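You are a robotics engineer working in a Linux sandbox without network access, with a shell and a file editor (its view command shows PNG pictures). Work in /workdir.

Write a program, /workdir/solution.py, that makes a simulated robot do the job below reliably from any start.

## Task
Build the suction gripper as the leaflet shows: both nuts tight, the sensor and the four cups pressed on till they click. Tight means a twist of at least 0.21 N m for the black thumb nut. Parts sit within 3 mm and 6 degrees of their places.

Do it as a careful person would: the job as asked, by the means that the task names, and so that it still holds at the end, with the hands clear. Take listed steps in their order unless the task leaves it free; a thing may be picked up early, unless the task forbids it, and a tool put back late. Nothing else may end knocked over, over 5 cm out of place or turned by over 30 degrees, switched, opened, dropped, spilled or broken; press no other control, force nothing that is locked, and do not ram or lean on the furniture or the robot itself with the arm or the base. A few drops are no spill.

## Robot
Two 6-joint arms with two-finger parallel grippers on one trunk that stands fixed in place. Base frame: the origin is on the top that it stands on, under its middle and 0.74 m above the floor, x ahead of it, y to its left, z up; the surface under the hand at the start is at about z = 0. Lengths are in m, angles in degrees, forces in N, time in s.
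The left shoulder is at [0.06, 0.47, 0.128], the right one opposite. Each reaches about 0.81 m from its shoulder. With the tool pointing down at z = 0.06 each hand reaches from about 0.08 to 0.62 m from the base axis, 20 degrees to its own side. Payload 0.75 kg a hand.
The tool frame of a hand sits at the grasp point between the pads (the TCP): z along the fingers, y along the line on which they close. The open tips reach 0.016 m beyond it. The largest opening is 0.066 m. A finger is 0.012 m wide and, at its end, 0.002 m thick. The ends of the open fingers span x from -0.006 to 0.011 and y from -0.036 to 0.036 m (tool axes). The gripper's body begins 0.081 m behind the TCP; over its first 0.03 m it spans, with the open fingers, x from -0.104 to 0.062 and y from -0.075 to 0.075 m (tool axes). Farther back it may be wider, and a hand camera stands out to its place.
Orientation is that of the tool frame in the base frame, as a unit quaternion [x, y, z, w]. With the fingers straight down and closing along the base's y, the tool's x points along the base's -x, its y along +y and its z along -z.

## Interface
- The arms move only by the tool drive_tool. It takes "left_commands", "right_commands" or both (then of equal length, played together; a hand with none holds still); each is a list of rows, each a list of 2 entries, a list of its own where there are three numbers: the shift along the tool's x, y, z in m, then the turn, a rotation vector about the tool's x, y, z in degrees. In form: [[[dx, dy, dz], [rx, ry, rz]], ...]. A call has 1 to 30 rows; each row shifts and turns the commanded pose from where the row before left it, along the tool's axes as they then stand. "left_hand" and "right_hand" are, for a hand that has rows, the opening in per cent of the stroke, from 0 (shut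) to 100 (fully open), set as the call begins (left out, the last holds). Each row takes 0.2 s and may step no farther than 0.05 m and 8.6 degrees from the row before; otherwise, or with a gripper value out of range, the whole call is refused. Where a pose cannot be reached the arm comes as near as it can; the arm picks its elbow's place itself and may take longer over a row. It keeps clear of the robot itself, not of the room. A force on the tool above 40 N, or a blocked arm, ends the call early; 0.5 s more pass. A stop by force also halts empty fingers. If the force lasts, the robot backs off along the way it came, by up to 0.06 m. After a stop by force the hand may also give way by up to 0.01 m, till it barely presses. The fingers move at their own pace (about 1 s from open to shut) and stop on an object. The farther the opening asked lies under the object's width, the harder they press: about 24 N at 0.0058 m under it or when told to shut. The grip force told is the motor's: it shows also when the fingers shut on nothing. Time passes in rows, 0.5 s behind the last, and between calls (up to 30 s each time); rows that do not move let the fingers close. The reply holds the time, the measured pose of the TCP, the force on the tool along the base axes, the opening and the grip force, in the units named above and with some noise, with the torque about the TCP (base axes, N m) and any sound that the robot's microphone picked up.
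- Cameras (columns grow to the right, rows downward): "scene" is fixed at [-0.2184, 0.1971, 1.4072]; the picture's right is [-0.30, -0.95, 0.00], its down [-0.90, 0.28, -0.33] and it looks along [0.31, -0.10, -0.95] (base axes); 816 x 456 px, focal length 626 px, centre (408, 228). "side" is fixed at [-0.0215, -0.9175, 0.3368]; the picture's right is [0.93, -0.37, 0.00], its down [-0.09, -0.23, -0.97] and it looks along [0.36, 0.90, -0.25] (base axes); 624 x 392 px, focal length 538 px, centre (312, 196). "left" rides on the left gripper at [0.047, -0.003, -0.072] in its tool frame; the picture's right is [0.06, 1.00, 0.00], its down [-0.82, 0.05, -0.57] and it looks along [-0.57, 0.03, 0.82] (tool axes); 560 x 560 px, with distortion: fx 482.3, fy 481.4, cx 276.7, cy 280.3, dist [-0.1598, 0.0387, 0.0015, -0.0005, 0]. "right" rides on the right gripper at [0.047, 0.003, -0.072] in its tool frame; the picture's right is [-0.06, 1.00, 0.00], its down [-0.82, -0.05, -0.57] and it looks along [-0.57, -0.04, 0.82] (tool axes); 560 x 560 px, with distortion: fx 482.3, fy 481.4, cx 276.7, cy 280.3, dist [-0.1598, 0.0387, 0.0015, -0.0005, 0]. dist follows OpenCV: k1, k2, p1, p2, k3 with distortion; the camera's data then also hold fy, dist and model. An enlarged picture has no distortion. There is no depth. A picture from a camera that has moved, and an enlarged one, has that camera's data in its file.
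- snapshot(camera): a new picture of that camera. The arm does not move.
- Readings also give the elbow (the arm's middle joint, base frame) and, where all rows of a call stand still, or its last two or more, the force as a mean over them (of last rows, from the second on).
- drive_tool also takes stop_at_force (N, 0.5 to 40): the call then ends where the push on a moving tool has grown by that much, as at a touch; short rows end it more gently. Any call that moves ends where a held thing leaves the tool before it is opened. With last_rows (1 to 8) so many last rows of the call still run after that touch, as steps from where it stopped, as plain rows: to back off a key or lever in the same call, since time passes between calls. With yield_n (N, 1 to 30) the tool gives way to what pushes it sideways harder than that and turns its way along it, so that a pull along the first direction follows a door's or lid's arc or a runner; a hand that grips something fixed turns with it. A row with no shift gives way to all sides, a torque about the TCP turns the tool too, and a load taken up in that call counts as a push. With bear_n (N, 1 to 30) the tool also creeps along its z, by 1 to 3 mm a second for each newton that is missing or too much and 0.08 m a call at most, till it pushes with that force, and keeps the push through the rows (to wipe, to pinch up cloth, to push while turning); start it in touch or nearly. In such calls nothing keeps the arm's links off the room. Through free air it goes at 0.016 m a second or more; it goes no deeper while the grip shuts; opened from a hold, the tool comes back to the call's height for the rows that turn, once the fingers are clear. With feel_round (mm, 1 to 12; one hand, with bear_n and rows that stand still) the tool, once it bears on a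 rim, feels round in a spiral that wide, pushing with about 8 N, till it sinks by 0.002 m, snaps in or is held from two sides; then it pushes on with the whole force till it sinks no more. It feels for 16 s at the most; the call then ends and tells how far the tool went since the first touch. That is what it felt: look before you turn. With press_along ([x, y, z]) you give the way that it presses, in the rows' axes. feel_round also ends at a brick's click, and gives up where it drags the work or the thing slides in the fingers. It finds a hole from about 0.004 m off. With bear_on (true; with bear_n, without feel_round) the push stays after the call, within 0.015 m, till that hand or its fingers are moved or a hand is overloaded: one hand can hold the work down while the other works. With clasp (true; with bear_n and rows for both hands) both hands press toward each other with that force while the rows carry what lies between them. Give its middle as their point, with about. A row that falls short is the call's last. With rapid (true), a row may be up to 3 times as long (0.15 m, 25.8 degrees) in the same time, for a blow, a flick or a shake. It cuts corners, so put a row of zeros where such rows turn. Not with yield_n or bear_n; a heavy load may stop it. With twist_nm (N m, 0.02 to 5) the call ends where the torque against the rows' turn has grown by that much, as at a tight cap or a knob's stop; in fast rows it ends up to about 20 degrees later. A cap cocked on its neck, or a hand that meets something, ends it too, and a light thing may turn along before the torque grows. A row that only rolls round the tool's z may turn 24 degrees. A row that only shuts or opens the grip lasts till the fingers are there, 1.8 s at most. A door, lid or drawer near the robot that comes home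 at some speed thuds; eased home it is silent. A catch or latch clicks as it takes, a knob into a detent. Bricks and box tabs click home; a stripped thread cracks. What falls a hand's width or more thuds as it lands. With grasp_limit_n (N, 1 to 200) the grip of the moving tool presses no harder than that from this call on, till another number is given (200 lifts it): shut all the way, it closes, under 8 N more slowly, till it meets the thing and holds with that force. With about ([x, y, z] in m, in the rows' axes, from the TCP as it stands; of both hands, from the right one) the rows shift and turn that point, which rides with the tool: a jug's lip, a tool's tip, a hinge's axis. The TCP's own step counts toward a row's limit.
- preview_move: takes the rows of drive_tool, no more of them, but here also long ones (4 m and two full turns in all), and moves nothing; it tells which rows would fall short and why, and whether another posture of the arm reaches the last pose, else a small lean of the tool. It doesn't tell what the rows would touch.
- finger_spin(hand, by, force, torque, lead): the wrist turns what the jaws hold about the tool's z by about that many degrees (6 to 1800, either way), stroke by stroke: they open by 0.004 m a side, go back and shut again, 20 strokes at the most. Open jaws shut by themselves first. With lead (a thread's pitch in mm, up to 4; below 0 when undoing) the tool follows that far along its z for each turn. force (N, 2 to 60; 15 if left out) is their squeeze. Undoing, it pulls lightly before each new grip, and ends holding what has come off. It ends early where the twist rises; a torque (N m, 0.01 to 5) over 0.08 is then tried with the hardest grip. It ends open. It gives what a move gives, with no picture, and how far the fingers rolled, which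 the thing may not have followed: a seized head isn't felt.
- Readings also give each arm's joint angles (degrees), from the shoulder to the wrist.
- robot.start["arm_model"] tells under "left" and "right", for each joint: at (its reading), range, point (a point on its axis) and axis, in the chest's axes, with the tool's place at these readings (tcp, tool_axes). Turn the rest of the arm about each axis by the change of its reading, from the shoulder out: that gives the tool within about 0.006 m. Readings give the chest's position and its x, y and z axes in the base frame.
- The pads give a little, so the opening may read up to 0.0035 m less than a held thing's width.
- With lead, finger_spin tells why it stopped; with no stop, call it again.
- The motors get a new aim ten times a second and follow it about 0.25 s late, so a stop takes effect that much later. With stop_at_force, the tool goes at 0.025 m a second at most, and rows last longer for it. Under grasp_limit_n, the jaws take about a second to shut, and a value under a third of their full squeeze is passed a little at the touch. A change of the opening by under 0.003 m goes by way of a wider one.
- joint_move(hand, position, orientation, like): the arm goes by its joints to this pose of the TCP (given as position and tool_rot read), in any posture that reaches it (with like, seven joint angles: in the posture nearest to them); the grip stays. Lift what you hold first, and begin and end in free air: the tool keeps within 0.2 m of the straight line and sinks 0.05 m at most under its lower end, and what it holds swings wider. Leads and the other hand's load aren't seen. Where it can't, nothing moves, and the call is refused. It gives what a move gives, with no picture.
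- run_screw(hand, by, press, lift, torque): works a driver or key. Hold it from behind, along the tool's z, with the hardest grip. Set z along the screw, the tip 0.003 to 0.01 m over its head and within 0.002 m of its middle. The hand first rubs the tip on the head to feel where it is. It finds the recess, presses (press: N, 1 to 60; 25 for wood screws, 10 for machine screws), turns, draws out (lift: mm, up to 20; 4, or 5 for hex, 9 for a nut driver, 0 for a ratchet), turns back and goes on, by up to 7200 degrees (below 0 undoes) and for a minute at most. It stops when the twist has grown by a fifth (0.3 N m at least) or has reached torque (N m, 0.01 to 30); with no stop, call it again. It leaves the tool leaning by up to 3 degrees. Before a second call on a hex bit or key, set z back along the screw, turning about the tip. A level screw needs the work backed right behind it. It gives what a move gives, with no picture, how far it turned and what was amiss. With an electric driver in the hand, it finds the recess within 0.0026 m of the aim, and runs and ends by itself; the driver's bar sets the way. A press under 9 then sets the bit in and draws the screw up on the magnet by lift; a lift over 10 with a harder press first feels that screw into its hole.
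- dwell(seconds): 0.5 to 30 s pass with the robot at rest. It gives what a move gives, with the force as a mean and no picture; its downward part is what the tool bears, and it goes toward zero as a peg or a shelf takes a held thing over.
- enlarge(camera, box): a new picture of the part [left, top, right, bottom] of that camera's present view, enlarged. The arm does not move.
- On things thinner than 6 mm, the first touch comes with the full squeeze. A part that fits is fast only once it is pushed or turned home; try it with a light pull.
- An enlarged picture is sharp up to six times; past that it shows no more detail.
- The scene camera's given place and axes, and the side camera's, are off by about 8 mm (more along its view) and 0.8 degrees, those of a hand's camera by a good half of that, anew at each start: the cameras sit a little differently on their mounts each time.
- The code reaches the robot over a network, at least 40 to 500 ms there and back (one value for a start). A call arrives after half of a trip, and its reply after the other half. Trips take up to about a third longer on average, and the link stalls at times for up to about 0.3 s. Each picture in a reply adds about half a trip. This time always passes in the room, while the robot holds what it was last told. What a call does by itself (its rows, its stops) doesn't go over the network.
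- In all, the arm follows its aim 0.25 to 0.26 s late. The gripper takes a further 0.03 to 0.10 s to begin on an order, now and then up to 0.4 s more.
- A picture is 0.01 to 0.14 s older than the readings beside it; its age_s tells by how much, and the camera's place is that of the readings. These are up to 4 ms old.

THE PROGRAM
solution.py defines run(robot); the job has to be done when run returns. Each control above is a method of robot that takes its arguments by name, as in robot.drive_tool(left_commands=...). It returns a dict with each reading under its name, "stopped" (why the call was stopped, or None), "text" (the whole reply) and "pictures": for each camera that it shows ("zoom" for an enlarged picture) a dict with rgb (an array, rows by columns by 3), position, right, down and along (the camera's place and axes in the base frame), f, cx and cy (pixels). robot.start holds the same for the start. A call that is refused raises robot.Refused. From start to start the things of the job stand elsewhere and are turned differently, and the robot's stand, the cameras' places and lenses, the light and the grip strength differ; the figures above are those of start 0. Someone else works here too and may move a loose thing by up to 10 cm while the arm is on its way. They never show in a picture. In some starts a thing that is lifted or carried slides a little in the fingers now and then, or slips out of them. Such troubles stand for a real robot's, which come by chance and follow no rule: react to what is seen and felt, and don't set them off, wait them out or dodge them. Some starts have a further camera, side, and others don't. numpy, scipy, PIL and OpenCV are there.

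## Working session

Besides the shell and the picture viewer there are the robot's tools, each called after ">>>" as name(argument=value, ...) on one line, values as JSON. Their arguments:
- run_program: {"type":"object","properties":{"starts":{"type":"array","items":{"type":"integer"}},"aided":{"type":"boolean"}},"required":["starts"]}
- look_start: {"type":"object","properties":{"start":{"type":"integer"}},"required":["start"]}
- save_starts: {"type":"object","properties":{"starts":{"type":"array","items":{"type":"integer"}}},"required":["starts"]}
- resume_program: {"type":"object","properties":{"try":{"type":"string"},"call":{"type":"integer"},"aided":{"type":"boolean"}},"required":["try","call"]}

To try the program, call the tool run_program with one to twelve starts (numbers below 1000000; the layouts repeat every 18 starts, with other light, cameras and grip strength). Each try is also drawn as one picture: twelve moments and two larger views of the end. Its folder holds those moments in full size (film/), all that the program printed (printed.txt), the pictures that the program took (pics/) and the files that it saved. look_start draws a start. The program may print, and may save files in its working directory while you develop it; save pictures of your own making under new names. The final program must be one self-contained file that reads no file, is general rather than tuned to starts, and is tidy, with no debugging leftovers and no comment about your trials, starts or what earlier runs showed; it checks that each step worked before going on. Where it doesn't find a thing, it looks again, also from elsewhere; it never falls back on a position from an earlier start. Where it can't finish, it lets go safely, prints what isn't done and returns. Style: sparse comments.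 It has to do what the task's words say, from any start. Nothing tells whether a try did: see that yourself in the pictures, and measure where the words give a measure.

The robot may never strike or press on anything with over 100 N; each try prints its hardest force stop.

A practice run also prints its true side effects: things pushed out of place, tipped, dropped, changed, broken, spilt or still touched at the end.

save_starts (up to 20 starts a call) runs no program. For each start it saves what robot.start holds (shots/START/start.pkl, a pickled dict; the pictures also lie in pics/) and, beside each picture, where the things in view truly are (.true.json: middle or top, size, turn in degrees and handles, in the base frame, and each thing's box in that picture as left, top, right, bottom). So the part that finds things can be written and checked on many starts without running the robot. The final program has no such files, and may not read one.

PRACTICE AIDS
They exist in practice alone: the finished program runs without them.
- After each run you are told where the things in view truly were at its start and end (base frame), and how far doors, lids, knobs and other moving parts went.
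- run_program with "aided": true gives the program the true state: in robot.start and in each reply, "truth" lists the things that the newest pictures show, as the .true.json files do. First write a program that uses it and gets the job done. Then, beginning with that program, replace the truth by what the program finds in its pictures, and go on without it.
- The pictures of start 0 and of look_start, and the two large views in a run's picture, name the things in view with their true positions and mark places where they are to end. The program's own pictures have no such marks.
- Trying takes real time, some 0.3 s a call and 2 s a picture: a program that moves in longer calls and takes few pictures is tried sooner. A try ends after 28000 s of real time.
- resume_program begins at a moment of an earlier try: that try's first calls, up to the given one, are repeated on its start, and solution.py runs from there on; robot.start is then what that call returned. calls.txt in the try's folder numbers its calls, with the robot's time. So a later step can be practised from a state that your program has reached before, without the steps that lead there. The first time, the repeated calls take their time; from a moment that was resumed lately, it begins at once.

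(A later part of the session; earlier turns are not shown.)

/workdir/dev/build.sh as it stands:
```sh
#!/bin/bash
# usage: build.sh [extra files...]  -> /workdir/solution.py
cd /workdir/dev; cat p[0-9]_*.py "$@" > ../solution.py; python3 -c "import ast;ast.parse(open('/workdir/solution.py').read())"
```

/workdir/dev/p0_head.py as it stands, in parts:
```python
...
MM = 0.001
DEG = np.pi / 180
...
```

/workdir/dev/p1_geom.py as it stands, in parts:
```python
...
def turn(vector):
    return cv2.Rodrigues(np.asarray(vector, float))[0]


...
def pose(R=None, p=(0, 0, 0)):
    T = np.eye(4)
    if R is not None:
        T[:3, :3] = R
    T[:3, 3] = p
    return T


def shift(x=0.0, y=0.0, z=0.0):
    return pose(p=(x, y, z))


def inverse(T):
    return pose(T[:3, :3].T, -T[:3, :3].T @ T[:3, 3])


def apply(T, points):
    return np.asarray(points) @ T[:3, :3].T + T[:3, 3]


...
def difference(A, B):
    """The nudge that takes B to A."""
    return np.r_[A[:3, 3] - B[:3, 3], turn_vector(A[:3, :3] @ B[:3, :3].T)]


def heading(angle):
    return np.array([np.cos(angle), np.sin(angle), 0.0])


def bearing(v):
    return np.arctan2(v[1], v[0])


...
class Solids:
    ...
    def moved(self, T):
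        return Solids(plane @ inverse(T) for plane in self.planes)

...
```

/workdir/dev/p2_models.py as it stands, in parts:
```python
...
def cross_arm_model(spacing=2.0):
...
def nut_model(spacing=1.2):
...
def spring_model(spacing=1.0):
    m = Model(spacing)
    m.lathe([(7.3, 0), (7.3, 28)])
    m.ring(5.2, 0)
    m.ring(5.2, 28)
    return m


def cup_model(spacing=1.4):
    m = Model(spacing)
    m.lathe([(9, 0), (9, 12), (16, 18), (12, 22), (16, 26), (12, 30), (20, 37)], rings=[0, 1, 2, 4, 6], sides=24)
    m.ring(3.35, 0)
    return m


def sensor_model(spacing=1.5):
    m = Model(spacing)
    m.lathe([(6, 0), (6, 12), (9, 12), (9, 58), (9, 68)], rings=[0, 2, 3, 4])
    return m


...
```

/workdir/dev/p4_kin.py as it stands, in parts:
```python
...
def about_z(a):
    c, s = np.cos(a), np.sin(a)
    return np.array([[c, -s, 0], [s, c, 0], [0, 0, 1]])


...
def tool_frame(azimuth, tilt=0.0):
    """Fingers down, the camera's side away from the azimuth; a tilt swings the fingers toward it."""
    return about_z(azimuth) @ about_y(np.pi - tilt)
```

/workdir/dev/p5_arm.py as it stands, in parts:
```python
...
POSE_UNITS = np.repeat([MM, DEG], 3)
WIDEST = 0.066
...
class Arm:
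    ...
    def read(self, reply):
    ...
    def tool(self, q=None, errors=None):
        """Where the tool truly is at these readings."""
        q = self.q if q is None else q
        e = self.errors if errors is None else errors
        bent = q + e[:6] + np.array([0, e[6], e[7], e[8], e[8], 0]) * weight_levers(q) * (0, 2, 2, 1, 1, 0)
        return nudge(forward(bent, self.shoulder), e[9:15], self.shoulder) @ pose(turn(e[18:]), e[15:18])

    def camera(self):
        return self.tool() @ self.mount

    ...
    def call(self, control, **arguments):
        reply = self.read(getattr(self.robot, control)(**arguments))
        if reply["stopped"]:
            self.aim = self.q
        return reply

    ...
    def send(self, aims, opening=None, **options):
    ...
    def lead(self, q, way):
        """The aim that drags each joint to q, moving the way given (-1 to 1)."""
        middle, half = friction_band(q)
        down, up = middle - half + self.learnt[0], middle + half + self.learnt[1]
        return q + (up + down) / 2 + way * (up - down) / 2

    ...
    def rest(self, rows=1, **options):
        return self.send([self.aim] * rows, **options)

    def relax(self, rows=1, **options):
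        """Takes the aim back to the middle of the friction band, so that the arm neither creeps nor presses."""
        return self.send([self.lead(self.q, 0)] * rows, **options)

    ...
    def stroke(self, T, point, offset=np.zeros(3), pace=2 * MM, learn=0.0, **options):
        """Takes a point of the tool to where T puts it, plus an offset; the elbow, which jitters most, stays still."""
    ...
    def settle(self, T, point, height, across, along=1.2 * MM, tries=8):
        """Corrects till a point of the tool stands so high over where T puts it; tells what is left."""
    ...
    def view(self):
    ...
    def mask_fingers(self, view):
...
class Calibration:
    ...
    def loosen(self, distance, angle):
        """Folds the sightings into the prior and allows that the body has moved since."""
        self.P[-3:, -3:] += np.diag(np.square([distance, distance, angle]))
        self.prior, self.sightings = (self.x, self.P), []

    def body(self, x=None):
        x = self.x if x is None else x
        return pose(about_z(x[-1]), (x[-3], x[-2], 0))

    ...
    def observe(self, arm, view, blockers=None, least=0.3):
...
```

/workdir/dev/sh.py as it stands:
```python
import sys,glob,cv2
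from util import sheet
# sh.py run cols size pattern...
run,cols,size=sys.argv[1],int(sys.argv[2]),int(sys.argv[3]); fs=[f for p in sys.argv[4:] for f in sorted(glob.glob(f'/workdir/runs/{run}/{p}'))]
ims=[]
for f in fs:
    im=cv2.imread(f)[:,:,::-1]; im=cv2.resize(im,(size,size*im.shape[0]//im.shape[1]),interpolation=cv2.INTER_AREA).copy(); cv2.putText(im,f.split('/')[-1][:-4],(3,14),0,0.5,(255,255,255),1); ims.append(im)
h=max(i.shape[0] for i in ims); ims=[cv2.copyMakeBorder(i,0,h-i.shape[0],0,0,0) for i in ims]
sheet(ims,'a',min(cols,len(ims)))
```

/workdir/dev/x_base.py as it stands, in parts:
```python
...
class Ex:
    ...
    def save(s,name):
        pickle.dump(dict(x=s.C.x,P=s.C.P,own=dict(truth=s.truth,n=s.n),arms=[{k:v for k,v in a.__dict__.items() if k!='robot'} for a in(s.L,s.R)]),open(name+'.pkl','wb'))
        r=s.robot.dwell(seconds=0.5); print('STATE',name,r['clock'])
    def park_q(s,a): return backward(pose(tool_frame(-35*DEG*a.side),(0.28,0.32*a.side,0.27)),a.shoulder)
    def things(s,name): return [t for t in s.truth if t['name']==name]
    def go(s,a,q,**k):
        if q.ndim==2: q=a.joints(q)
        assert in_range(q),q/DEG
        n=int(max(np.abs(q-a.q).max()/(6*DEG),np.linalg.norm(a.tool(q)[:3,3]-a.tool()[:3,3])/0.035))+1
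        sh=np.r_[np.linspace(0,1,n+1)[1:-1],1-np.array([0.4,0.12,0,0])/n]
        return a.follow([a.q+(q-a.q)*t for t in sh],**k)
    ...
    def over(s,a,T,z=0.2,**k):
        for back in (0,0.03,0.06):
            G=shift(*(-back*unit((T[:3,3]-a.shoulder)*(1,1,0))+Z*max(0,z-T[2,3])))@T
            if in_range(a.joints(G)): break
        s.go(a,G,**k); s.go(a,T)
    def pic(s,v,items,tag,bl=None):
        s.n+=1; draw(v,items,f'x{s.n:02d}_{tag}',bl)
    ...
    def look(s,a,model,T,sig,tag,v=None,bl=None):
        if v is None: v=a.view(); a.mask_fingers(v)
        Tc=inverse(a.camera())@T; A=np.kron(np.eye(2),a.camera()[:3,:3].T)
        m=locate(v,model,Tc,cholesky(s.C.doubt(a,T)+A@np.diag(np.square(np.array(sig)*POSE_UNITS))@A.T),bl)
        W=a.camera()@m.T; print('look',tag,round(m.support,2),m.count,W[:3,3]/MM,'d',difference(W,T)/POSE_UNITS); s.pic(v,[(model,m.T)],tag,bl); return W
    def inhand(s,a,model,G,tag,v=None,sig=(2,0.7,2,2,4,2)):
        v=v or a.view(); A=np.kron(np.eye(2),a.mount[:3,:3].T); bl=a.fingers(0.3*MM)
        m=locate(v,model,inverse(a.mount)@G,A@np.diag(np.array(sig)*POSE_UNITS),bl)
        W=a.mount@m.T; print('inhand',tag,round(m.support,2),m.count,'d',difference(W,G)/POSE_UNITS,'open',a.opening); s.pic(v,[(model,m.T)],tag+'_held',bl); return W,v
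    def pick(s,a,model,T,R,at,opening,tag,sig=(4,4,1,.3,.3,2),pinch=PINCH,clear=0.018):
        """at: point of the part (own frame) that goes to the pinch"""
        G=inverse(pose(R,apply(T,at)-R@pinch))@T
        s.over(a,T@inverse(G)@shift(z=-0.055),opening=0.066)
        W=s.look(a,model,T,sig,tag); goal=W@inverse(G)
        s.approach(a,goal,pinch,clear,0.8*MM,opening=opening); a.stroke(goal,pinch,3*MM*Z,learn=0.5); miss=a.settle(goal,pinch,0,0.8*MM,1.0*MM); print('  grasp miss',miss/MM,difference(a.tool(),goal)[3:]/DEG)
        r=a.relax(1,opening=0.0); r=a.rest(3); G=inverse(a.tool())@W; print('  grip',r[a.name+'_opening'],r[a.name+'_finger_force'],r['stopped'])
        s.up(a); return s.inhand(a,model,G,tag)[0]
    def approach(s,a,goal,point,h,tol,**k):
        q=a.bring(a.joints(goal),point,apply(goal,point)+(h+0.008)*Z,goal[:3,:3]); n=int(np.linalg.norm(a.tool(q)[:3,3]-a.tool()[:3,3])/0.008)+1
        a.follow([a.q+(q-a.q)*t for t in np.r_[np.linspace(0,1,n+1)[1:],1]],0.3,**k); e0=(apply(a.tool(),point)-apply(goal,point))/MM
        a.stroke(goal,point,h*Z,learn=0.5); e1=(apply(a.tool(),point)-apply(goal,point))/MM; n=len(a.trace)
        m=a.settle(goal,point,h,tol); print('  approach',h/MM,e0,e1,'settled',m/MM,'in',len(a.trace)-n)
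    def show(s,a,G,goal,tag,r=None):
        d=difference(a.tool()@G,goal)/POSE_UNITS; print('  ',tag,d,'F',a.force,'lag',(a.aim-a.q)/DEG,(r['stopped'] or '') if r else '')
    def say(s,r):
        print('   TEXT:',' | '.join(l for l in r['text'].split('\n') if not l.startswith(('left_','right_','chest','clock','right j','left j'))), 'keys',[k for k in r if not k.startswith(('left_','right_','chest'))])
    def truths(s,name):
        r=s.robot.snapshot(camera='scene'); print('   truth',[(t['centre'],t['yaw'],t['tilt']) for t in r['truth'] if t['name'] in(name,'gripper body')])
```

View /workdir/pics/a.png

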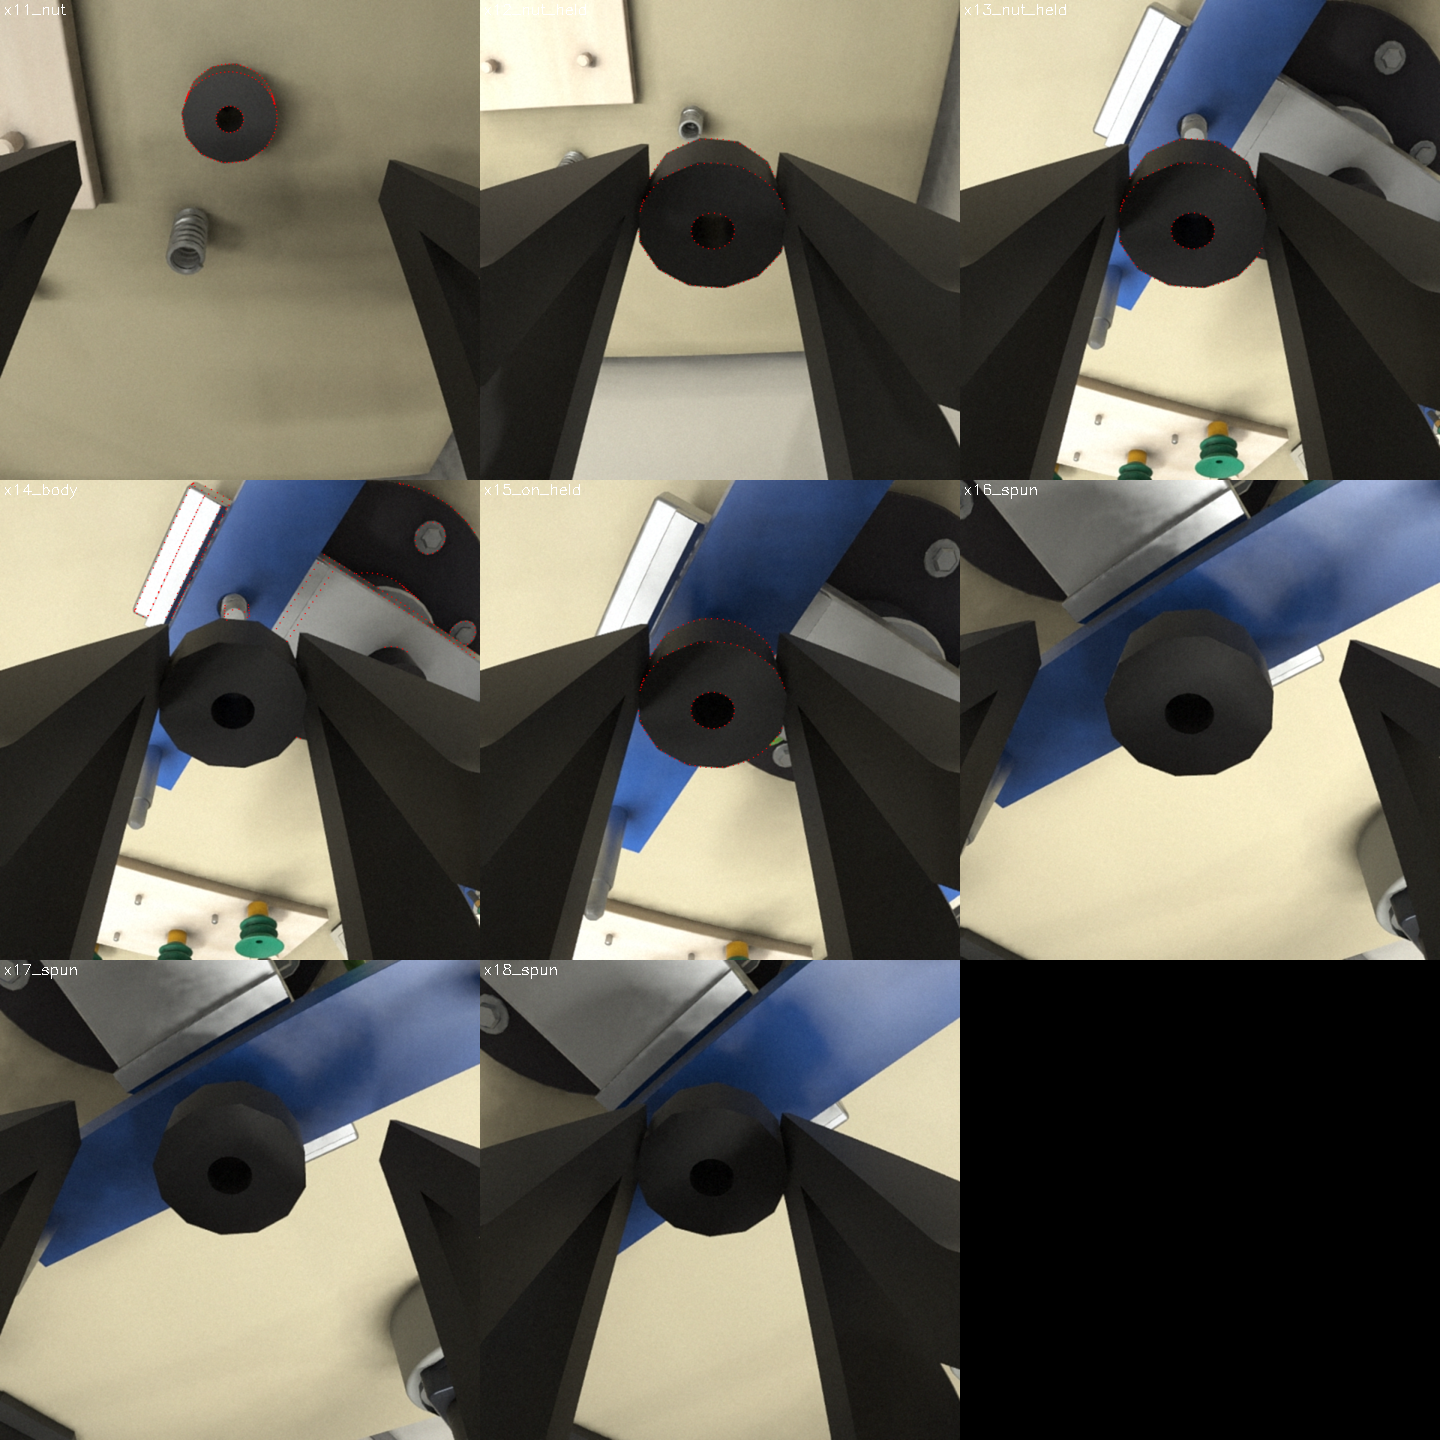

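```bash
cd /workdir/dev; cat > x_2.py <<'EOF'
def run(robot):
    s=Ex(robot,'/workdir/runs/008_start0/arm1.pkl'); L=s.L
    M=nut_model(); t=s.things('black thumb nut')[1]; side=-1
    T=pose(None,(*t['centre'][:2],0))
    G=s.pick(L,M,T,tool_frame(bearing(T[:3,3]-L.shoulder)),np.array([0,0,0.010]),0.046,'nut',pinch=np.array([0.0005,0,0.011]),clear=0.02)
    def place(): 
        p=apply(s.C.body(),(side*0.07,0,0.087)); R=tool_frame(bearing(p-L.shoulder)); 
        up=R@G[:3,2]; R=turn(np.cross(up,Z))@R
        return pose(R,p-R@G[:3,3])
    s.over(L,shift(z=0.03)@place(),z=0.17)
    G,v=s.inhand(L,M,G,'nut',sig=(1,.3,1,1,1,1)); L.mask_fingers(v); bl=M.solids.moved(inverse(L.mount)@G)
    for k in(-1,1): bl=bl+cross_arm_model().solids.moved(inverse(L.camera())@s.C.body()@pose(about_z(90*DEG),(k*.07,0,.06)))
    m=s.C.observe(L,v,bl,0.2); print('body',m.good,m.support,m.count,m.x@m.x)
    P=place(); pt=G[:3,3]; s.approach(L,P,pt,3*MM,0.6*MM)
    for z in (-2,-5):
        r=L.stroke(P,pt,z*MM*Z,1*MM); s.show(L,G,P@G,f'down {z}',r)
    L.relax(1,opening=0.042); L.rest(2); N=s.look(L,M,L.tool()@G,(1,1,1,2,2,.1),'released'); s.save('nuton')
    pt=np.array([0,0,0.011]); 
    for i in range(9):
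        q=L.q.copy(); q[5]=-150*DEG; L.send([L.lead(L.q,0)]); roll(L,q[5]-L.aim[5],24,opening=0.042)
        N=s.look(L,M,N,(.7,.7,1,1,1,.1),'nut'); R=L.tool()[:3,:3]; R=turn(np.cross(R[:,2],-Z))@R; goal=pose(R,N[:3,3]+0.010*Z-R@pt); print('  before',difference(L.tool(),goal)/POSE_UNITS)
        m=L.settle(goal,pt,0,0.8*MM,1.5*MM,tries=3)
        way=np.array([0,1,0,0,0,0]); L.send([L.lead(L.q+way*(0.25*DEG if i==0 else 0),way)]*4,opening=0.0,grasp_limit_n=8)
        print('  grip',L.opening); r=roll(L,300*DEG,24,twist_nm=0.15); print(i,r['clock'],r['stopped'],L.q[5]/DEG,r['left_torque'],r['left_finger_force'],L.opening,L.force,difference(L.tool(),goal)[:3]/MM)
        if r['stopped']: s.say(r); break
        L.relax(2,opening=0.042)
    s.truths('black thumb nut'); s.save('snug')
    L.relax(3,opening=0.0,grasp_limit_n=200)
    for i in range(10):
        r=roll(L,0.7*DEG,1,3); print('  ',r['stopped'],(L.q[5]/DEG).round(1),((L.aim-L.q)[5]/DEG).round(2),r['left_torque'],L.opening)
        if abs(r['left_torque'][2])>0.45: break
    s.say(r); s.truths('black thumb nut')
def roll(a,angle,pace,still=0,**k):
    n=int(abs(angle)/(pace*DEG-1e-6))+1; rows=[[[0,0,0],[0,0,angle/n/DEG]]]*n+[[[0,0,0],[0,0,0]]]*still; a.aim=a.aim+np.r_[0,0,0,0,0,angle]
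    if 'opening' in k: k[a.name+'_hand']=100*k.pop('opening')/WIDEST
    return a.call('drive_tool',**{a.name+'_commands':rows},**k)
EOF
./build.sh x_base.py x_2.py
```

```text
(no output)
```

>>> resume_program(try="008_start0", call=82, aided=true)

```text
start 0: the program ran to its end; ended at 306 s after 98 calls; force stops 0; side effects: sg nut1 is still touched; picture: runs/010_start0/film.png
truly, at the start (base frame, m): gripper body middle [0.291, 0.017, 0.044], turned -5.0 degrees; blue cross arm middle [0.229, 0.131, 0.028], turned -89.0 degrees; blue cross arm middle [0.363, 0.213, 0.028], turned -86.0 degrees; stem spring middle [0.43, 0.412, 0.014], turned 62.0 degrees; stem spring middle [0.456, 0.326, 0.014], turned -109.0 degrees; stem spring middle [0.259, 0.279, 0.026], turned 18.0 degrees; stem spring middle [0.184, 0.314, 0.014], turned 28.0 degrees; black thumb nut middle [0.491, 0.257, 0.011], turned 106.0 degrees; black thumb nut middle [0.38, 0.431, 0.011], turned -101.0 degrees; green suction cup middle [0.305, -0.306, 0.031], turned -120.0 degrees; green suction cup middle [0.234, -0.39, 0.019], turned -124.0 degrees; green suction cup middle [0.408, -0.435, 0.019], turned -173.0 degrees; green suction cup middle [0.353, -0.231, 0.031], turned -77.0 degrees; sheet sensor middle [0.379, -0.119, 0.034], turned -78.0 degrees; leaflet middle [0.541, -0.052, 0.133], turned -89.0 degrees; spring board middle [0.324, 0.327, 0.012], turned -93.0 degrees
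truly, at the end (base frame, m): gripper body middle [0.291, 0.015, 0.044], turned -4.0 degrees; blue cross arm middle [0.222, 0.018, 0.088], turned 176.0 degrees; blue cross arm middle [0.361, 0.011, 0.088], turned 176.0 degrees; stem spring middle [0.43, 0.412, 0.014], turned 62.0 degrees; stem spring middle [0.456, 0.326, 0.014], turned -109.0 degrees; stem spring middle [0.259, 0.279, 0.026], turned 18.0 degrees; stem spring middle [0.184, 0.314, 0.014], turned 28.0 degrees; black thumb nut middle [0.491, 0.257, 0.011], turned 106.0 degrees; black thumb nut middle [0.222, 0.019, 0.087], turned 176.0 degrees; green suction cup middle [0.305, -0.306, 0.031], turned -120.0 degrees; green suction cup middle [0.234, -0.39, 0.019], turned -124.0 degrees; green suction cup middle [0.408, -0.435, 0.019], turned -173.0 degrees; green suction cup middle [0.353, -0.231, 0.031], turned -77.0 degrees; sheet sensor middle [0.379, -0.119, 0.034], turned -78.0 degrees; cup board middle [0.323, -0.295, 0.013], turned -92.0 degrees; leaflet middle [0.541, -0.052, 0.133], turned -89.0 degrees
 -0.  ]
  grip 0.0287
2 229.5 None 149.49818625469356 [0.17, 0.14, 0.06] 6.4 0.0274 [-0.2  3.2 -0.3] [ 0.28  0.38 -0.8 ]
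look nut 0.46 155 [219.73  22.1   80.37] d [ 0.8  -0.45 -0.86 -0.37 -0.83  0.06]
  before [-0.47 -0.2   0.41  1.27 -0.71 -0.  ]
  grip 0.0294
3 240.1 None 149.6871417064146 [-0.02, -0.06, 0.01] 6.8 0.029 [-1.9  7.3  0.4] [-0.3   0.39 -0.74]
look nut 0.47 155 [219.79  21.82  79.18] d [ 0.06 -0.28 -1.19  0.   -0.03  0.02]
  before [ 0.1   0.28  0.61  1.49 -1.04  0.  ]
  grip 0.0294
4 251.0 None 150.1926209340694 [-0.05, -0.07, 0.06] 7.0 0.0274 [-1.1  2.7  0.6] [ 1.03 -1.15 -0.44]
look nut 0.44 155 [219.53  21.07  78.52] d [-0.26 -0.75 -0.66  0.26  0.68  0.02]
  before [ 1.67 -0.82  0.99  1.16 -1.37  0.  ]
  grip 0.029
5 264.5 None 150.09425960735692 [0.24, -0.01, 0.03] 6.9 0.0287 [ 1.3 -2.   2.2] [ 0.4  -1.25 -0.91]
look nut 0.42 155 [219.5   19.35  77.56] d [-0.03 -1.72 -0.95 -0.    0.04  0.05]
  before [ 0.27  0.01  0.39  1.04 -1.39 -0.  ]
  grip 0.0294
6 275.3 None 149.69650212123386 [0.08, 0.12, 0.06] 6.6 0.0274 [ 0.9  0.5 -0.8] [ 1.05 -0.76 -0.86]
look nut 0.46 155 [219.83  19.14  76.59] d [ 0.33 -0.21 -0.97 -0.28 -0.81  0.02]
  before [ 0.87 -1.09  0.92  0.9  -1.53 -0.  ]
  grip 0.0294
7 287.8 stopped in row 10 (left hand): the torque grew by the amount asked; the commanded pose is now the measured one 55.797508732418045 [-0.08, 0.04, -0.04] 7.0 0.0294 [0.9 1.6 1.9] [-0.87  0.26 -0.49]
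   TEXT: stopped in row 10 (left hand): the torque grew by the amount asked; the commanded pose is now the measured one keys ['stopped', 'text', 'clock', "left joints allow a turn about the tool's z of", 'stopped in row 10 (left hand)', 'truth', 'pictures']
   truth [([0.291, 0.015, 0.044], -3.0, 0), ([0.491, 0.257, 0.011], 106.0, 0), ([0.222, 0.019, 0.087], -179.0, 0)]
STATE snug 289.2
   None 55.3 1.17 [0.12, 0.06, 0.11] 0.0284
   None 55.7 1.48 [0.11, 0.03, 0.23] 0.0284
   None 56.3 1.57 [0.12, 0.01, 0.25] 0.0284
   None 56.8 1.78 [-0.09, -0.06, 0.24] 0.0284
   None 57.8 1.48 [0.25, 0.06, 0.24] 0.0284
   None 58.3 1.68 [0.07, 0.04, 0.24] 0.0284
   None 58.8 1.88 [-0.06, -0.01, 0.28] 0.0284
   None 59.6 1.77 [-0.07, -0.03, 0.33] 0.0284
   None 60.4 1.68 [-0.05, -0.01, 0.34] 0.0284
   None 60.9 1.88 [-0.1, -0.02, 0.29] 0.0284
   TEXT:  keys ['stopped', 'text', 'clock', "left joints allow a turn about the tool's z of", 'truth', 'pictures']
   truth [([0.291, 0.015, 0.044], -4.0, 0), ([0.491, 0.257, 0.011], 106.0, 0), ([0.222, 0.019, 0.087], 176.0, 0)]
```

```bash
cd /workdir/runs/010_start0; cat printed.txt | cut -c1-190 | head -44
```

```text
look nut 0.55 155 [377.98 430.42  -1.6 ] d [-2.02 -0.58 -1.6   0.02  0.07 -0.09]
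  approach 20.0 [-1.35 -1.16 28.83] [ 0.53 -0.38 20.78] settled [-0.53  0.38 -0.78] in 0
  grasp miss [ 0.12  0.26 -0.26] [ 0.06 -0.44  0.07]
  grip 0.0287 24.4 None
inhand nut 0.36 154 d [-0.15 -0.37 -0.94  0.16 -0.14  0.01] open 0.0287
inhand nut 0.43 154 d [ 0.09  0.   -0.09  0.05  0.04  0.  ] open 0.0287
body True 0.41879888909233537 288 2.2408080079499046
  approach 3.0 [-0.92 -0.14  8.69] [-1.3   0.14  0.67] settled [ 0.18 -0.36 -0.6 ] in 5
   down -2 [ 0.01 -0.77 -0.89  0.46  0.09 -0.03] F [ 0.6 -2.9  4.8] lag [ 0.16 -0.07 -0.37 -0.    0.06  0.  ] 
   down -5 [-0.1  -0.09 -3.6   0.72  0.29  0.05] F [-0.4  0.5  9.4] lag [ 0.1   0.04 -0.48  0.1   0.01 -0.01] 
look released 0.49 154 [219.29  22.98  83.4 ] d [-0.01 -0.04  1.41 -0.54 -0.85 -0.  ]
STATE nuton 196.0
look nut 0.46 155 [219.25  22.3   83.46] d [-0.04 -0.68  0.05 -0.56  0.7   0.02]
  before [ 0.23  0.07 -1.91  0.59 -0.43  0.  ]
  grip 0.0277
0 206.2 None 148.9050433730628 [0.08, 0.03, 0.02] 6.4 0.0274 [-0.3  0.6  2.3] [-0.4   0.8  -4.11]
look nut 0.45 155 [219.11  22.44  82.37] d [-0.14  0.14 -1.09 -0.12  0.17 -0.  ]
  before [ 0.28  0.74 -2.95  0.97 -0.38 -0.  ]
  grip 0.0297
1 218.9 None 149.09467106972966 [0.25, 0.06, 0.05] 6.5 0.0294 [ 0.8 -0.5  1.8] [ 0.01  0.6  -1.18]
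look nut 0.46 155 [218.92  22.56  81.23] d [-0.18  0.11 -1.14  0.02  0.15 -0.01]
  before [ 0.43  0.07  0.21  1.09 -0.46 -0.  ]
  grip 0.0287
2 229.5 None 149.49818625469356 [0.17, 0.14, 0.06] 6.4 0.0274 [-0.2  3.2 -0.3] [ 0.28  0.38 -0.8 ]
look nut 0.46 155 [219.73  22.1   80.37] d [ 0.8  -0.45 -0.86 -0.37 -0.83  0.06]
  before [-0.47 -0.2   0.41  1.27 -0.71 -0.  ]
  grip 0.0294
3 240.1 None 149.6871417064146 [-0.02, -0.06, 0.01] 6.8 0.029 [-1.9  7.3  0.4] [-0.3   0.39 -0.74]
look nut 0.47 155 [219.79  21.82  79.18] d [ 0.06 -0.28 -1.19  0.   -0.03  0.02]
  before [ 0.1   0.28  0.61  1.49 -1.04  0.  ]
  grip 0.0294
4 251.0 None 150.1926209340694 [-0.05, -0.07, 0.06] 7.0 0.0274 [-1.1  2.7  0.6] [ 1.03 -1.15 -0.44]
look nut 0.44 155 [219.53  21.07  78.52] d [-0.26 -0.75 -0.66  0.26  0.68  0.02]
  before [ 1.67 -0.82  0.99  1.16 -1.37  0.  ]
  grip 0.029
5 264.5 None 150.09425960735692 [0.24, -0.01, 0.03] 6.9 0.0287 [ 1.3 -2.   2.2] [ 0.4  -1.25 -0.91]
look nut 0.42 155 [219.5   19.35  77.56] d [-0.03 -1.72 -0.95 -0.    0.04  0.05]
  before [ 0.27  0.01  0.39  1.04 -1.39 -0.  ]
  grip 0.0294
6 275.3 None 149.69650212123386 [0.08, 0.12, 0.06] 6.6 0.0274 [ 0.9  0.5 -0.8] [ 1.05 -0.76 -0.86]
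look nut 0.46 155 [219.83  19.14  76.59] d [ 0.33 -0.21 -0.97 -0.28 -0.81  0.02]
  before [ 0.87 -1.09  0.92  0.9  -1.53 -0.  ]
  grip 0.0294
7 287.8 stopped in row 10 (left hand): the torque grew by the amount asked; the commanded pose is now the measured one 55.797508732418045 [-0.08, 0.04, -0.04] 7.0 0.0294 [0.9 1.6 1.9] [-0.87
```

```bash
cd /workdir/dev; grep dwell ../runs/010_start0/calls.txt | tail -2; python3 - <<'EOF'
s=open('x_2.py').read(); open('x_base.py','a').write(s[s.index('def roll('):])
EOF
cat > x_3.py <<'EOF'
def run(robot):
    s=Ex(robot,'/workdir/runs/010_start0/snug.pkl'); L,R=s.L,s.R
    L.relax(3,opening=0.0,grasp_limit_n=200)
    for i in range(9):
        r=roll(L,4*DEG,1,4); t=robot.snapshot(camera='side')['truth']; print('  ',r['stopped'],(L.q[5]/DEG).round(1),((L.aim-L.q)[5]/DEG).round(2),r['left_torque'][2],r.get('left_mean torque'),L.opening,[(x['centre'][:2],x['yaw']) for x in t if x['name']=='gripper body' or x['name']=='black thumb nut' and x['centre'][2]>0.05])
        if abs(r['left_torque'][2])>0.55: break
    s.say(r); L.relax(2,opening=0.045); s.up(L); s.C.loosen(4*MM,8*DEG)
    B=s.C.body()[:3,3]+0.045*Z; az=bearing(B-L.shoulder); Rr=tool_frame(az); s.go(L,pose(Rr,B+0.25*(Z*np.sin(67*DEG)-heading(az)*np.cos(67*DEG))-Rr@L.mount[:3,3]),opening=0.066)
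    v=L.view(); L.mask_fingers(v); m=s.C.observe(L,v,None,0.2); print('body',m.good,m.support,s.C.x[-3:]/[MM,MM,DEG])
    A=s.look(L,cross_arm_model(),s.C.body()@pose(about_z(90*DEG),(-.07,0,.06)),(.5,.5,.5,.3,.3,2),'xarm',v); s.A=inverse(s.C.body())@A
    def insert(a,M,G,top,az,tilt,tag,depths,**k):
        def place():
            p=apply(s.C.body(),top); Rr=tool_frame(az,tilt); Rr=turn(np.cross(Rr@G[:3,2],Z))@Rr; return pose(Rr,p-Rr@G[:3,3])
        s.over(a,shift(z=0.035)@place(),z=0.2)
        G,v=s.inhand(a,M,G,tag,sig=(1,.3,1,1,2,1)); a.mask_fingers(v); bl=M.solids.moved(inverse(a.mount)@G)
        for j in(-1,1): bl=bl+cross_arm_model().solids.moved(inverse(a.camera())@s.C.body()@pose(about_z(90*DEG),(j*.07,0,.06)))
        m=s.C.observe(a,v,bl,0.2); print('body',m.good,round(m.support,2),m.count,m.x@m.x); s.pic(v,[(s.C.model,m.T)],'body',bl)
        P=place(); pt=G[:3,3]; s.approach(a,P,pt,4*MM,0.6*MM)
        for z in depths:
            r=a.stroke(P,pt,z*MM*Z,1*MM); s.show(a,G,P@G,f'down {z}',r)
            if 'sound' in r['text'] or 'click' in r['text']: s.say(r)
        s.inhand(a,M,G,tag+'_in'); return P,G
    t=s.things('stem spring')[3]; T=pose(None,(*t['centre'][:2],0)); M=spring_model(); tilt=30*DEG
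    G=s.pick(L,M,T,tool_frame(-0.3,tilt),np.array([0,0,0.020]),0.032,'spring',clear=0.018)
    top=apply(s.A,(-0.07,0,0.055)); insert(L,M,G,top,bearing(apply(s.C.body(),top)-L.shoulder),tilt,'spring',(-3,-10,-20))
    L.relax(2,opening=0.03); s.up(L); s.truths('stem spring'); s.go(L,s.park_q(L))
    t=s.things('sheet sensor')[0]; T=pose(None,(*t['centre'][:2],0)); M=sensor_model(); tilt=15*DEG
    G=s.pick(R,M,T,tool_frame(bearing(T[:3,3]-R.shoulder),tilt),np.array([0,0,0.045]),0.034,'sensor',clear=0.03)
    insert(R,M,G,(0,0,0.073),bearing(s.C.body()[:3,3]-R.shoulder),tilt,'sensor',(-3,-8,-12,-16,-22,-28))
    R.relax(2,opening=0.03); s.up(R); s.truths('sheet sensor')
    t=s.things('green suction cup')[1]; T=pose(None,(*t['centre'][:2],0)); M=cup_model(); tilt=20*DEG
    G=s.pick(R,M,T,tool_frame(0.3,tilt),np.array([0,0,0.0365]),0.056,'cup',clear=0.015,pinch=np.array([0.0035,0,0.010]))
    s.save('cupheld')
    insert(R,M,G,top,bearing(apply(s.C.body(),top)-R.shoulder),tilt,'cup',(-3,-7,-11,-16,-22,-28))
    R.relax(2,opening=0.056); s.up(R); s.truths('green suction cup')
EOF
./build.sh x_base.py x_3.py
```

```text
110 196.0 s dwell
168 289.2 s dwell
```

>>> resume_program(try="010_start0", call=168, aided=true)

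```text
start 0: the program ran to its end; ended at 500 s after 130 calls; force stops 0; side effects: none; picture: runs/011_start0/film.png
truly, at the start (base frame, m): gripper body middle [0.291, 0.017, 0.044], turned -5.0 degrees; blue cross arm middle [0.229, 0.131, 0.028], turned -89.0 degrees; blue cross arm middle [0.363, 0.213, 0.028], turned -86.0 degrees; stem spring middle [0.43, 0.412, 0.014], turned 62.0 degrees; stem spring middle [0.456, 0.326, 0.014], turned -109.0 degrees; stem spring middle [0.259, 0.279, 0.026], turned 18.0 degrees; stem spring middle [0.184, 0.314, 0.014], turned 28.0 degrees; black thumb nut middle [0.491, 0.257, 0.011], turned 106.0 degrees; black thumb nut middle [0.38, 0.431, 0.011], turned -101.0 degrees; green suction cup middle [0.305, -0.306, 0.031], turned -120.0 degrees; green suction cup middle [0.234, -0.39, 0.019], turned -124.0 degrees; green suction cup middle [0.408, -0.435, 0.019], turned -173.0 degrees; green suction cup middle [0.353, -0.231, 0.031], turned -77.0 degrees; sheet sensor middle [0.379, -0.119, 0.034], turned -78.0 degrees; leaflet middle [0.541, -0.052, 0.133], turned -89.0 degrees; spring board middle [0.324, 0.327, 0.012], turned -93.0 degrees
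truly, at the end (base frame, m): gripper body middle [0.291, 0.015, 0.044], turned -4.0 degrees; blue cross arm middle [0.221, 0.019, 0.087], turned 176.0 degrees; blue cross arm middle [0.361, 0.011, 0.088], turned 176.0 degrees; stem spring middle [0.43, 0.412, 0.014], turned 62.0 degrees; stem spring middle [0.456, 0.326, 0.014], turned -109.0 degrees; stem spring middle [0.259, 0.279, 0.026], turned 18.0 degrees; stem spring middle [0.169, 0.316, 0.007], turned -155.0 degrees; black thumb nut middle [0.491, 0.257, 0.011], turned 106.0 degrees; black thumb nut middle [0.221, 0.02, 0.087], turned 172.0 degrees; green suction cup middle [0.305, -0.306, 0.031], turned -120.0 degrees; green suction cup middle [0.217, -0.049, 0.125], turned -69.0 degrees; green suction cup middle [0.408, -0.435, 0.019], turned -173.0 degrees; green suction cup middle [0.353, -0.231, 0.031], turned -77.0 degrees; sheet sensor middle [0.291, 0.015, 0.096], turned -60.0 degrees; spring board middle [0.324, 0.327, 0.012], turned -93.0 degrees; leaflet middle [0.541, -0.052, 0.133], turned -89.0 degrees
 d [ 0.07 -0.04  0.02  0.04  0.08 -0.01] open 0.0165
body True 0.44 335 12.68223630161013
  approach 4.0 [ 0.21 -1.8   7.08] [-0.12 -0.44  4.34] settled [ 0.12  0.44 -0.34] in 0
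   down -3 [-0.05 -0.24 -3.45  0.08 -0.   -0.04] F [-1.  -2.3  4.5] lag [ 0.07 -0.09 -0.45 -0.01 -0.06 -0.02] 
   down -8 [ 0.38  0.78 -7.58 -0.05 -0.03  0.24] F [ 0.1 -1.2  1.4] lag [ 0.06 -0.02 -0.46 -0.02  0.2   0.28] 
   down -12 [  0.44   0.63 -12.88  -0.47   0.17   0.23] F [-1.  -3.   0.2] lag [ 0.08 -0.17 -0.44 -0.02  0.18  0.27] 
   down -16 [  0.34   0.78 -14.59  -0.57   0.22   0.25] F [-2.9 -5.7  1.1] lag [ 0.06  0.09 -0.47 -0.02  0.17  0.26] 
   down -22 [  1.61   2.69 -15.67  -0.28  -0.03   0.27] F [0.8 0.2 8.2] lag [ 0.05  0.55 -0.41  0.09  0.49  0.24] 
   down -28 [  1.42   2.7  -15.76  -0.47   0.19   0.15] F [ -4.8 -12.   11.3] lag [ 0.06  1.03 -0.09  0.03 -0.09  0.11] 
inhand sensor_in 0.34 144 d [ 1.44  0.37 -1.01 -0.52  2.5   0.15] open 0.0165
   truth [([0.291, 0.015, 0.044], -4.0, 0), ([0.291, 0.015, 0.096], -60.0, 0)]
look cup 0.59 163 [ 230.02 -390.38   -2.86] d [-3.98 -0.38 -2.86  0.15  0.03 -0.12]
  approach 15.0 [-0.81 -1.15 23.14] [-0.77 -0.12 15.52] settled [ 0.77  0.12 -0.52] in 0
  grasp miss [0.61 0.31 0.1 ] [-0.14  0.17  0.05]
  grip 0.038 24.4 None
inhand cup 0.57 165 d [-0.16 -0.2  -0.45  0.47  0.08 -0.17] open 0.038
STATE cupheld 460.3
inhand cup 0.57 166 d [ 0.19 -0.02 -0.24 -0.    0.04  0.  ] open 0.038
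body True 0.4 496 9.809698472077569
  approach 4.0 [-0.22  1.32 11.97] [-0.63  0.87  1.92] settled [-0.25  0.06 -0.97] in 2
   down -3 [ 0.99  1.92 -0.37  0.23 -0.28  0.01] F [ 0.  -2.4  5.2] lag [-0.04  0.44 -0.39  0.26 -0.11 -0.16] 
   down -7 [ 1.14  3.08 -0.7   0.33 -0.16  0.07] F [-2.6 -7.   7.3] lag [ 0.02  0.79 -0.25  0.03 -0.04  0.06] 
   down -11 [ 2.23  5.08 -1.29  0.3  -0.33 -0.13] F [-1.8 -5.8  8.9] lag [-0.08  0.99  0.01  0.36  0.15 -0.4 ] 
   down -16 [ 2.74  6.33 -1.6   0.03 -0.1   0.14] F [-0.5 -3.6 12.4] lag [0.03 1.4  0.26 0.09 0.11 0.02] 
   down -22 [ 3.87  9.23 -3.18 -0.39 -0.06  0.07] F [ 2.1 -0.2 15.7] lag [-0.05  1.67  0.6   0.29  0.37 -0.19] 
   down -28 [  2.25   4.73 -11.5   -2.85   0.77   0.2 ] F [ -3.5 -10.7  14.7] lag [-0.09  1.73  0.31  0.35 -0.46 -0.12] 
inhand cup_in 0.55 203 d [ 6.12 -0.09 -3.92  0.02 10.82  0.01] open 0.038
   truth [([0.291, 0.015, 0.044], -4.0, 0), ([0.305, -0.306, 0.031], -120.0, 0), ([0.217, -0.049, 0.125], -69.0, 0), ([0.408, -0.435, 0.019], -173.0, 180), ([0.353, -0.231, 0.031], -77.0, 0)]
```

```bash
cd /workdir/runs/011_start0; cat printed.txt | cut -c1-170 | head -40; cd /workdir/dev; python3 sh.py 011_start0 5 380 'x*'
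```

```text
   None 57.8 1.6 0.29 None 0.0284 [([0.291, 0.015], -3.0), ([0.222, 0.019], 178.0)]
   None 61.6 1.8 0.3 None 0.0284 [([0.291, 0.015], -3.0), ([0.222, 0.019], 175.0)]
   None 65.9 1.5 0.23 None 0.0287 [([0.291, 0.015], -3.0), ([0.222, 0.019], 174.0)]
   None 69.9 1.5 0.22 None 0.0284 [([0.291, 0.015], -3.0), ([0.222, 0.019], 173.0)]
   None 74.3 1.1 0.17 None 0.0281 [([0.291, 0.015], -3.0), ([0.222, 0.019], 173.0)]
   None 78.6 0.8 0.11 None 0.0274 [([0.291, 0.015], -4.0), ([0.222, 0.019], 172.0)]
   None 82.4 1.0 0.11 None 0.0267 [([0.291, 0.015], -4.0), ([0.221, 0.019], 172.0)]
   None 86.4 1.0 0.19 None 0.0264 [([0.291, 0.015], -4.0), ([0.221, 0.019], 172.0)]
   None 90.0 1.39 0.22 None 0.0264 [([0.291, 0.015], -4.0), ([0.221, 0.019], 172.0)]
   TEXT:  keys ['stopped', 'text', 'clock', "left joints allow a turn about the tool's z of", 'truth', 'pictures']
body True 0.3739903017582734 [289.72  14.13  -3.97]
look xarm 0.67 214 [219.27  20.49  59.93] d [-0.62  1.51 -0.07 -0.02  0.31 -0.11]
look spring 0.0 0 [184. 314.   0.] d [-0. -0.  0.  0.  0.  0.]
  approach 18.0 [ -2.35 -78.33 166.87] [  0.56 -35.67 162.1 ] settled [-5.02  4.52 -1.26] in 8
  grasp miss [-5.44  5.87 -0.92] [ 4.79 -5.65 -7.08]
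  grip 0.0 19.1 None
inhand spring 0.01 85 d [-1.77 -0.42  0.09 -1.45  1.49  1.24] open 0.0
inhand spring 0.05 83 d [-0.69 -0.17  0.22 -0.64  1.28  0.53] open 0.0
body False 0.0 0 0.0
  approach 4.0 [2.05 6.95 6.5 ] [-2.71  1.23  6.44] settled [-0.07 -0.4   0.46] in 5
   down -3 [-2.73  0.34 -6.17 -0.48 -0.4  -0.52] F [-0.3  4.2  0.2] lag [ 0.05  0.2  -0.64 -0.28  0.27  0.03] 
   down -10 [ -0.7    0.76 -11.42  -0.39  -0.36  -0.21] F [ 1.4 -2.8  4.6] lag [-0.08  0.37 -0.64 -0.41  0.31  0.22] 
   down -20 [ -2.19   0.65 -22.79   0.23   0.01  -0.34] F [-0.5 -0.1  2.6] lag [-0.05  0.27 -0.71 -0.01  0.39 -0.09] 
inhand spring_in 0.2 102 d [ 0.96 -1.76  1.54 -2.63 -0.44  2.04] open 0.0
   truth [([0.291, 0.015, 0.044], -4.0, 0), ([0.43, 0.412, 0.014], 62.0, 0), ([0.456, 0.326, 0.014], -109.0, 0), ([0.169, 0.316, 0.007], -155.0, 90)]
look sensor 0.35 167 [ 377.4  -119.17   -4.36] d [-1.6  -0.17 -4.36  0.36 -0.03 -0.07]
  approach 30.0 [-1.39 -0.73 37.92] [ 0.22  0.61 30.8 ] settled [-0.22 -0.61 -0.8 ] in 0
  grasp miss [0.34 0.49 0.79] [ 0.16 -0.08 -0.04]
  grip 0.0165 23.9 None
inhand sensor 0.34 144 d [ 0.66 -0.29 -0.64  0.24  3.47  0.09] open 0.0165
inhand sensor 0.39 144 d [ 0.07 -0.04  0.02  0.04  0.08 -0.01] open 0.0165
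body True 0.44 335 12.68223630161013
  approach 4.0 [ 0.21 -1.8   7.08] [-0.12 -0.44  4.34] settled [ 0.12  0.44 -0.34] in 0
   down -3 [-0.05 -0.24 -3.45  0.08 -0.   -0.04] F [-1.  -2.3  4.5] lag [ 0.07 -0.09 -0.45 -0.01 -0.06 -0.02] 
   down -8 [ 0.38  0.78 -7.58 -0.05 -0.03  0.24] F [ 0.1 -1.2  1.4] lag [ 0.06 -0.02 -0.46 -0.02  0.2   0.28] 
   down -12 [  0.44   0.63 -12.88  -0.47   0.17   0.23] F [-1.  -3.   0.2] lag [ 0.08 -0.17 -0.44 -0.02  0.18  0.27] 
   down -16 [  0.34   0.78 -14.59  -0.57   0.22   0.25] F [-2.9 -5.7  1.1] lag [ 0.06  0.09 -0.47 -0.02  0.17  0.26] 
   down -22 [  1.61   2.69 -15.67  -0.28  -0.03   0.27] F [0.8 0.2 8.2] lag [ 0.05  0.55 -0.41  0.09  0.49  0.24] 
   down -28 [  1.42   2.7  -15.76  -0.47   0.19   0.15] F [ -4.8 -12.   11.3] lag [ 0.06  1.03 -0.09  0.03 -0.09  0.11] 
inhand sensor_in 0.34 144 d [ 1.44  0.37 -1.01 -0.52  2.5   0.15] open 0.0165
```

```bash
cd /workdir/dev; python3 sh.py 011_start0 4 420 'x20*' 'x26*' 'x28*' 'x29*' 'x3[1345]*'; sed -n 190,204p ../runs/011_start0/calls.txt | cut -c1-200
```

```text
190 321.0 s drive_tool
191 325.3 s drive_tool
192 325.5 s snapshot
193 329.1 s drive_tool
194 330.3 s drive_tool
195 330.5 s snapshot
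196 332.4 s drive_tool
197 334.0 s drive_tool
198 335.5 s drive_tool
199 336.5 s drive_tool
200 337.4 s drive_tool
201 338.4 s drive_tool
202 339.3 s drive_tool
203 340.4 s drive_tool
204 341.3 s drive_tool
```

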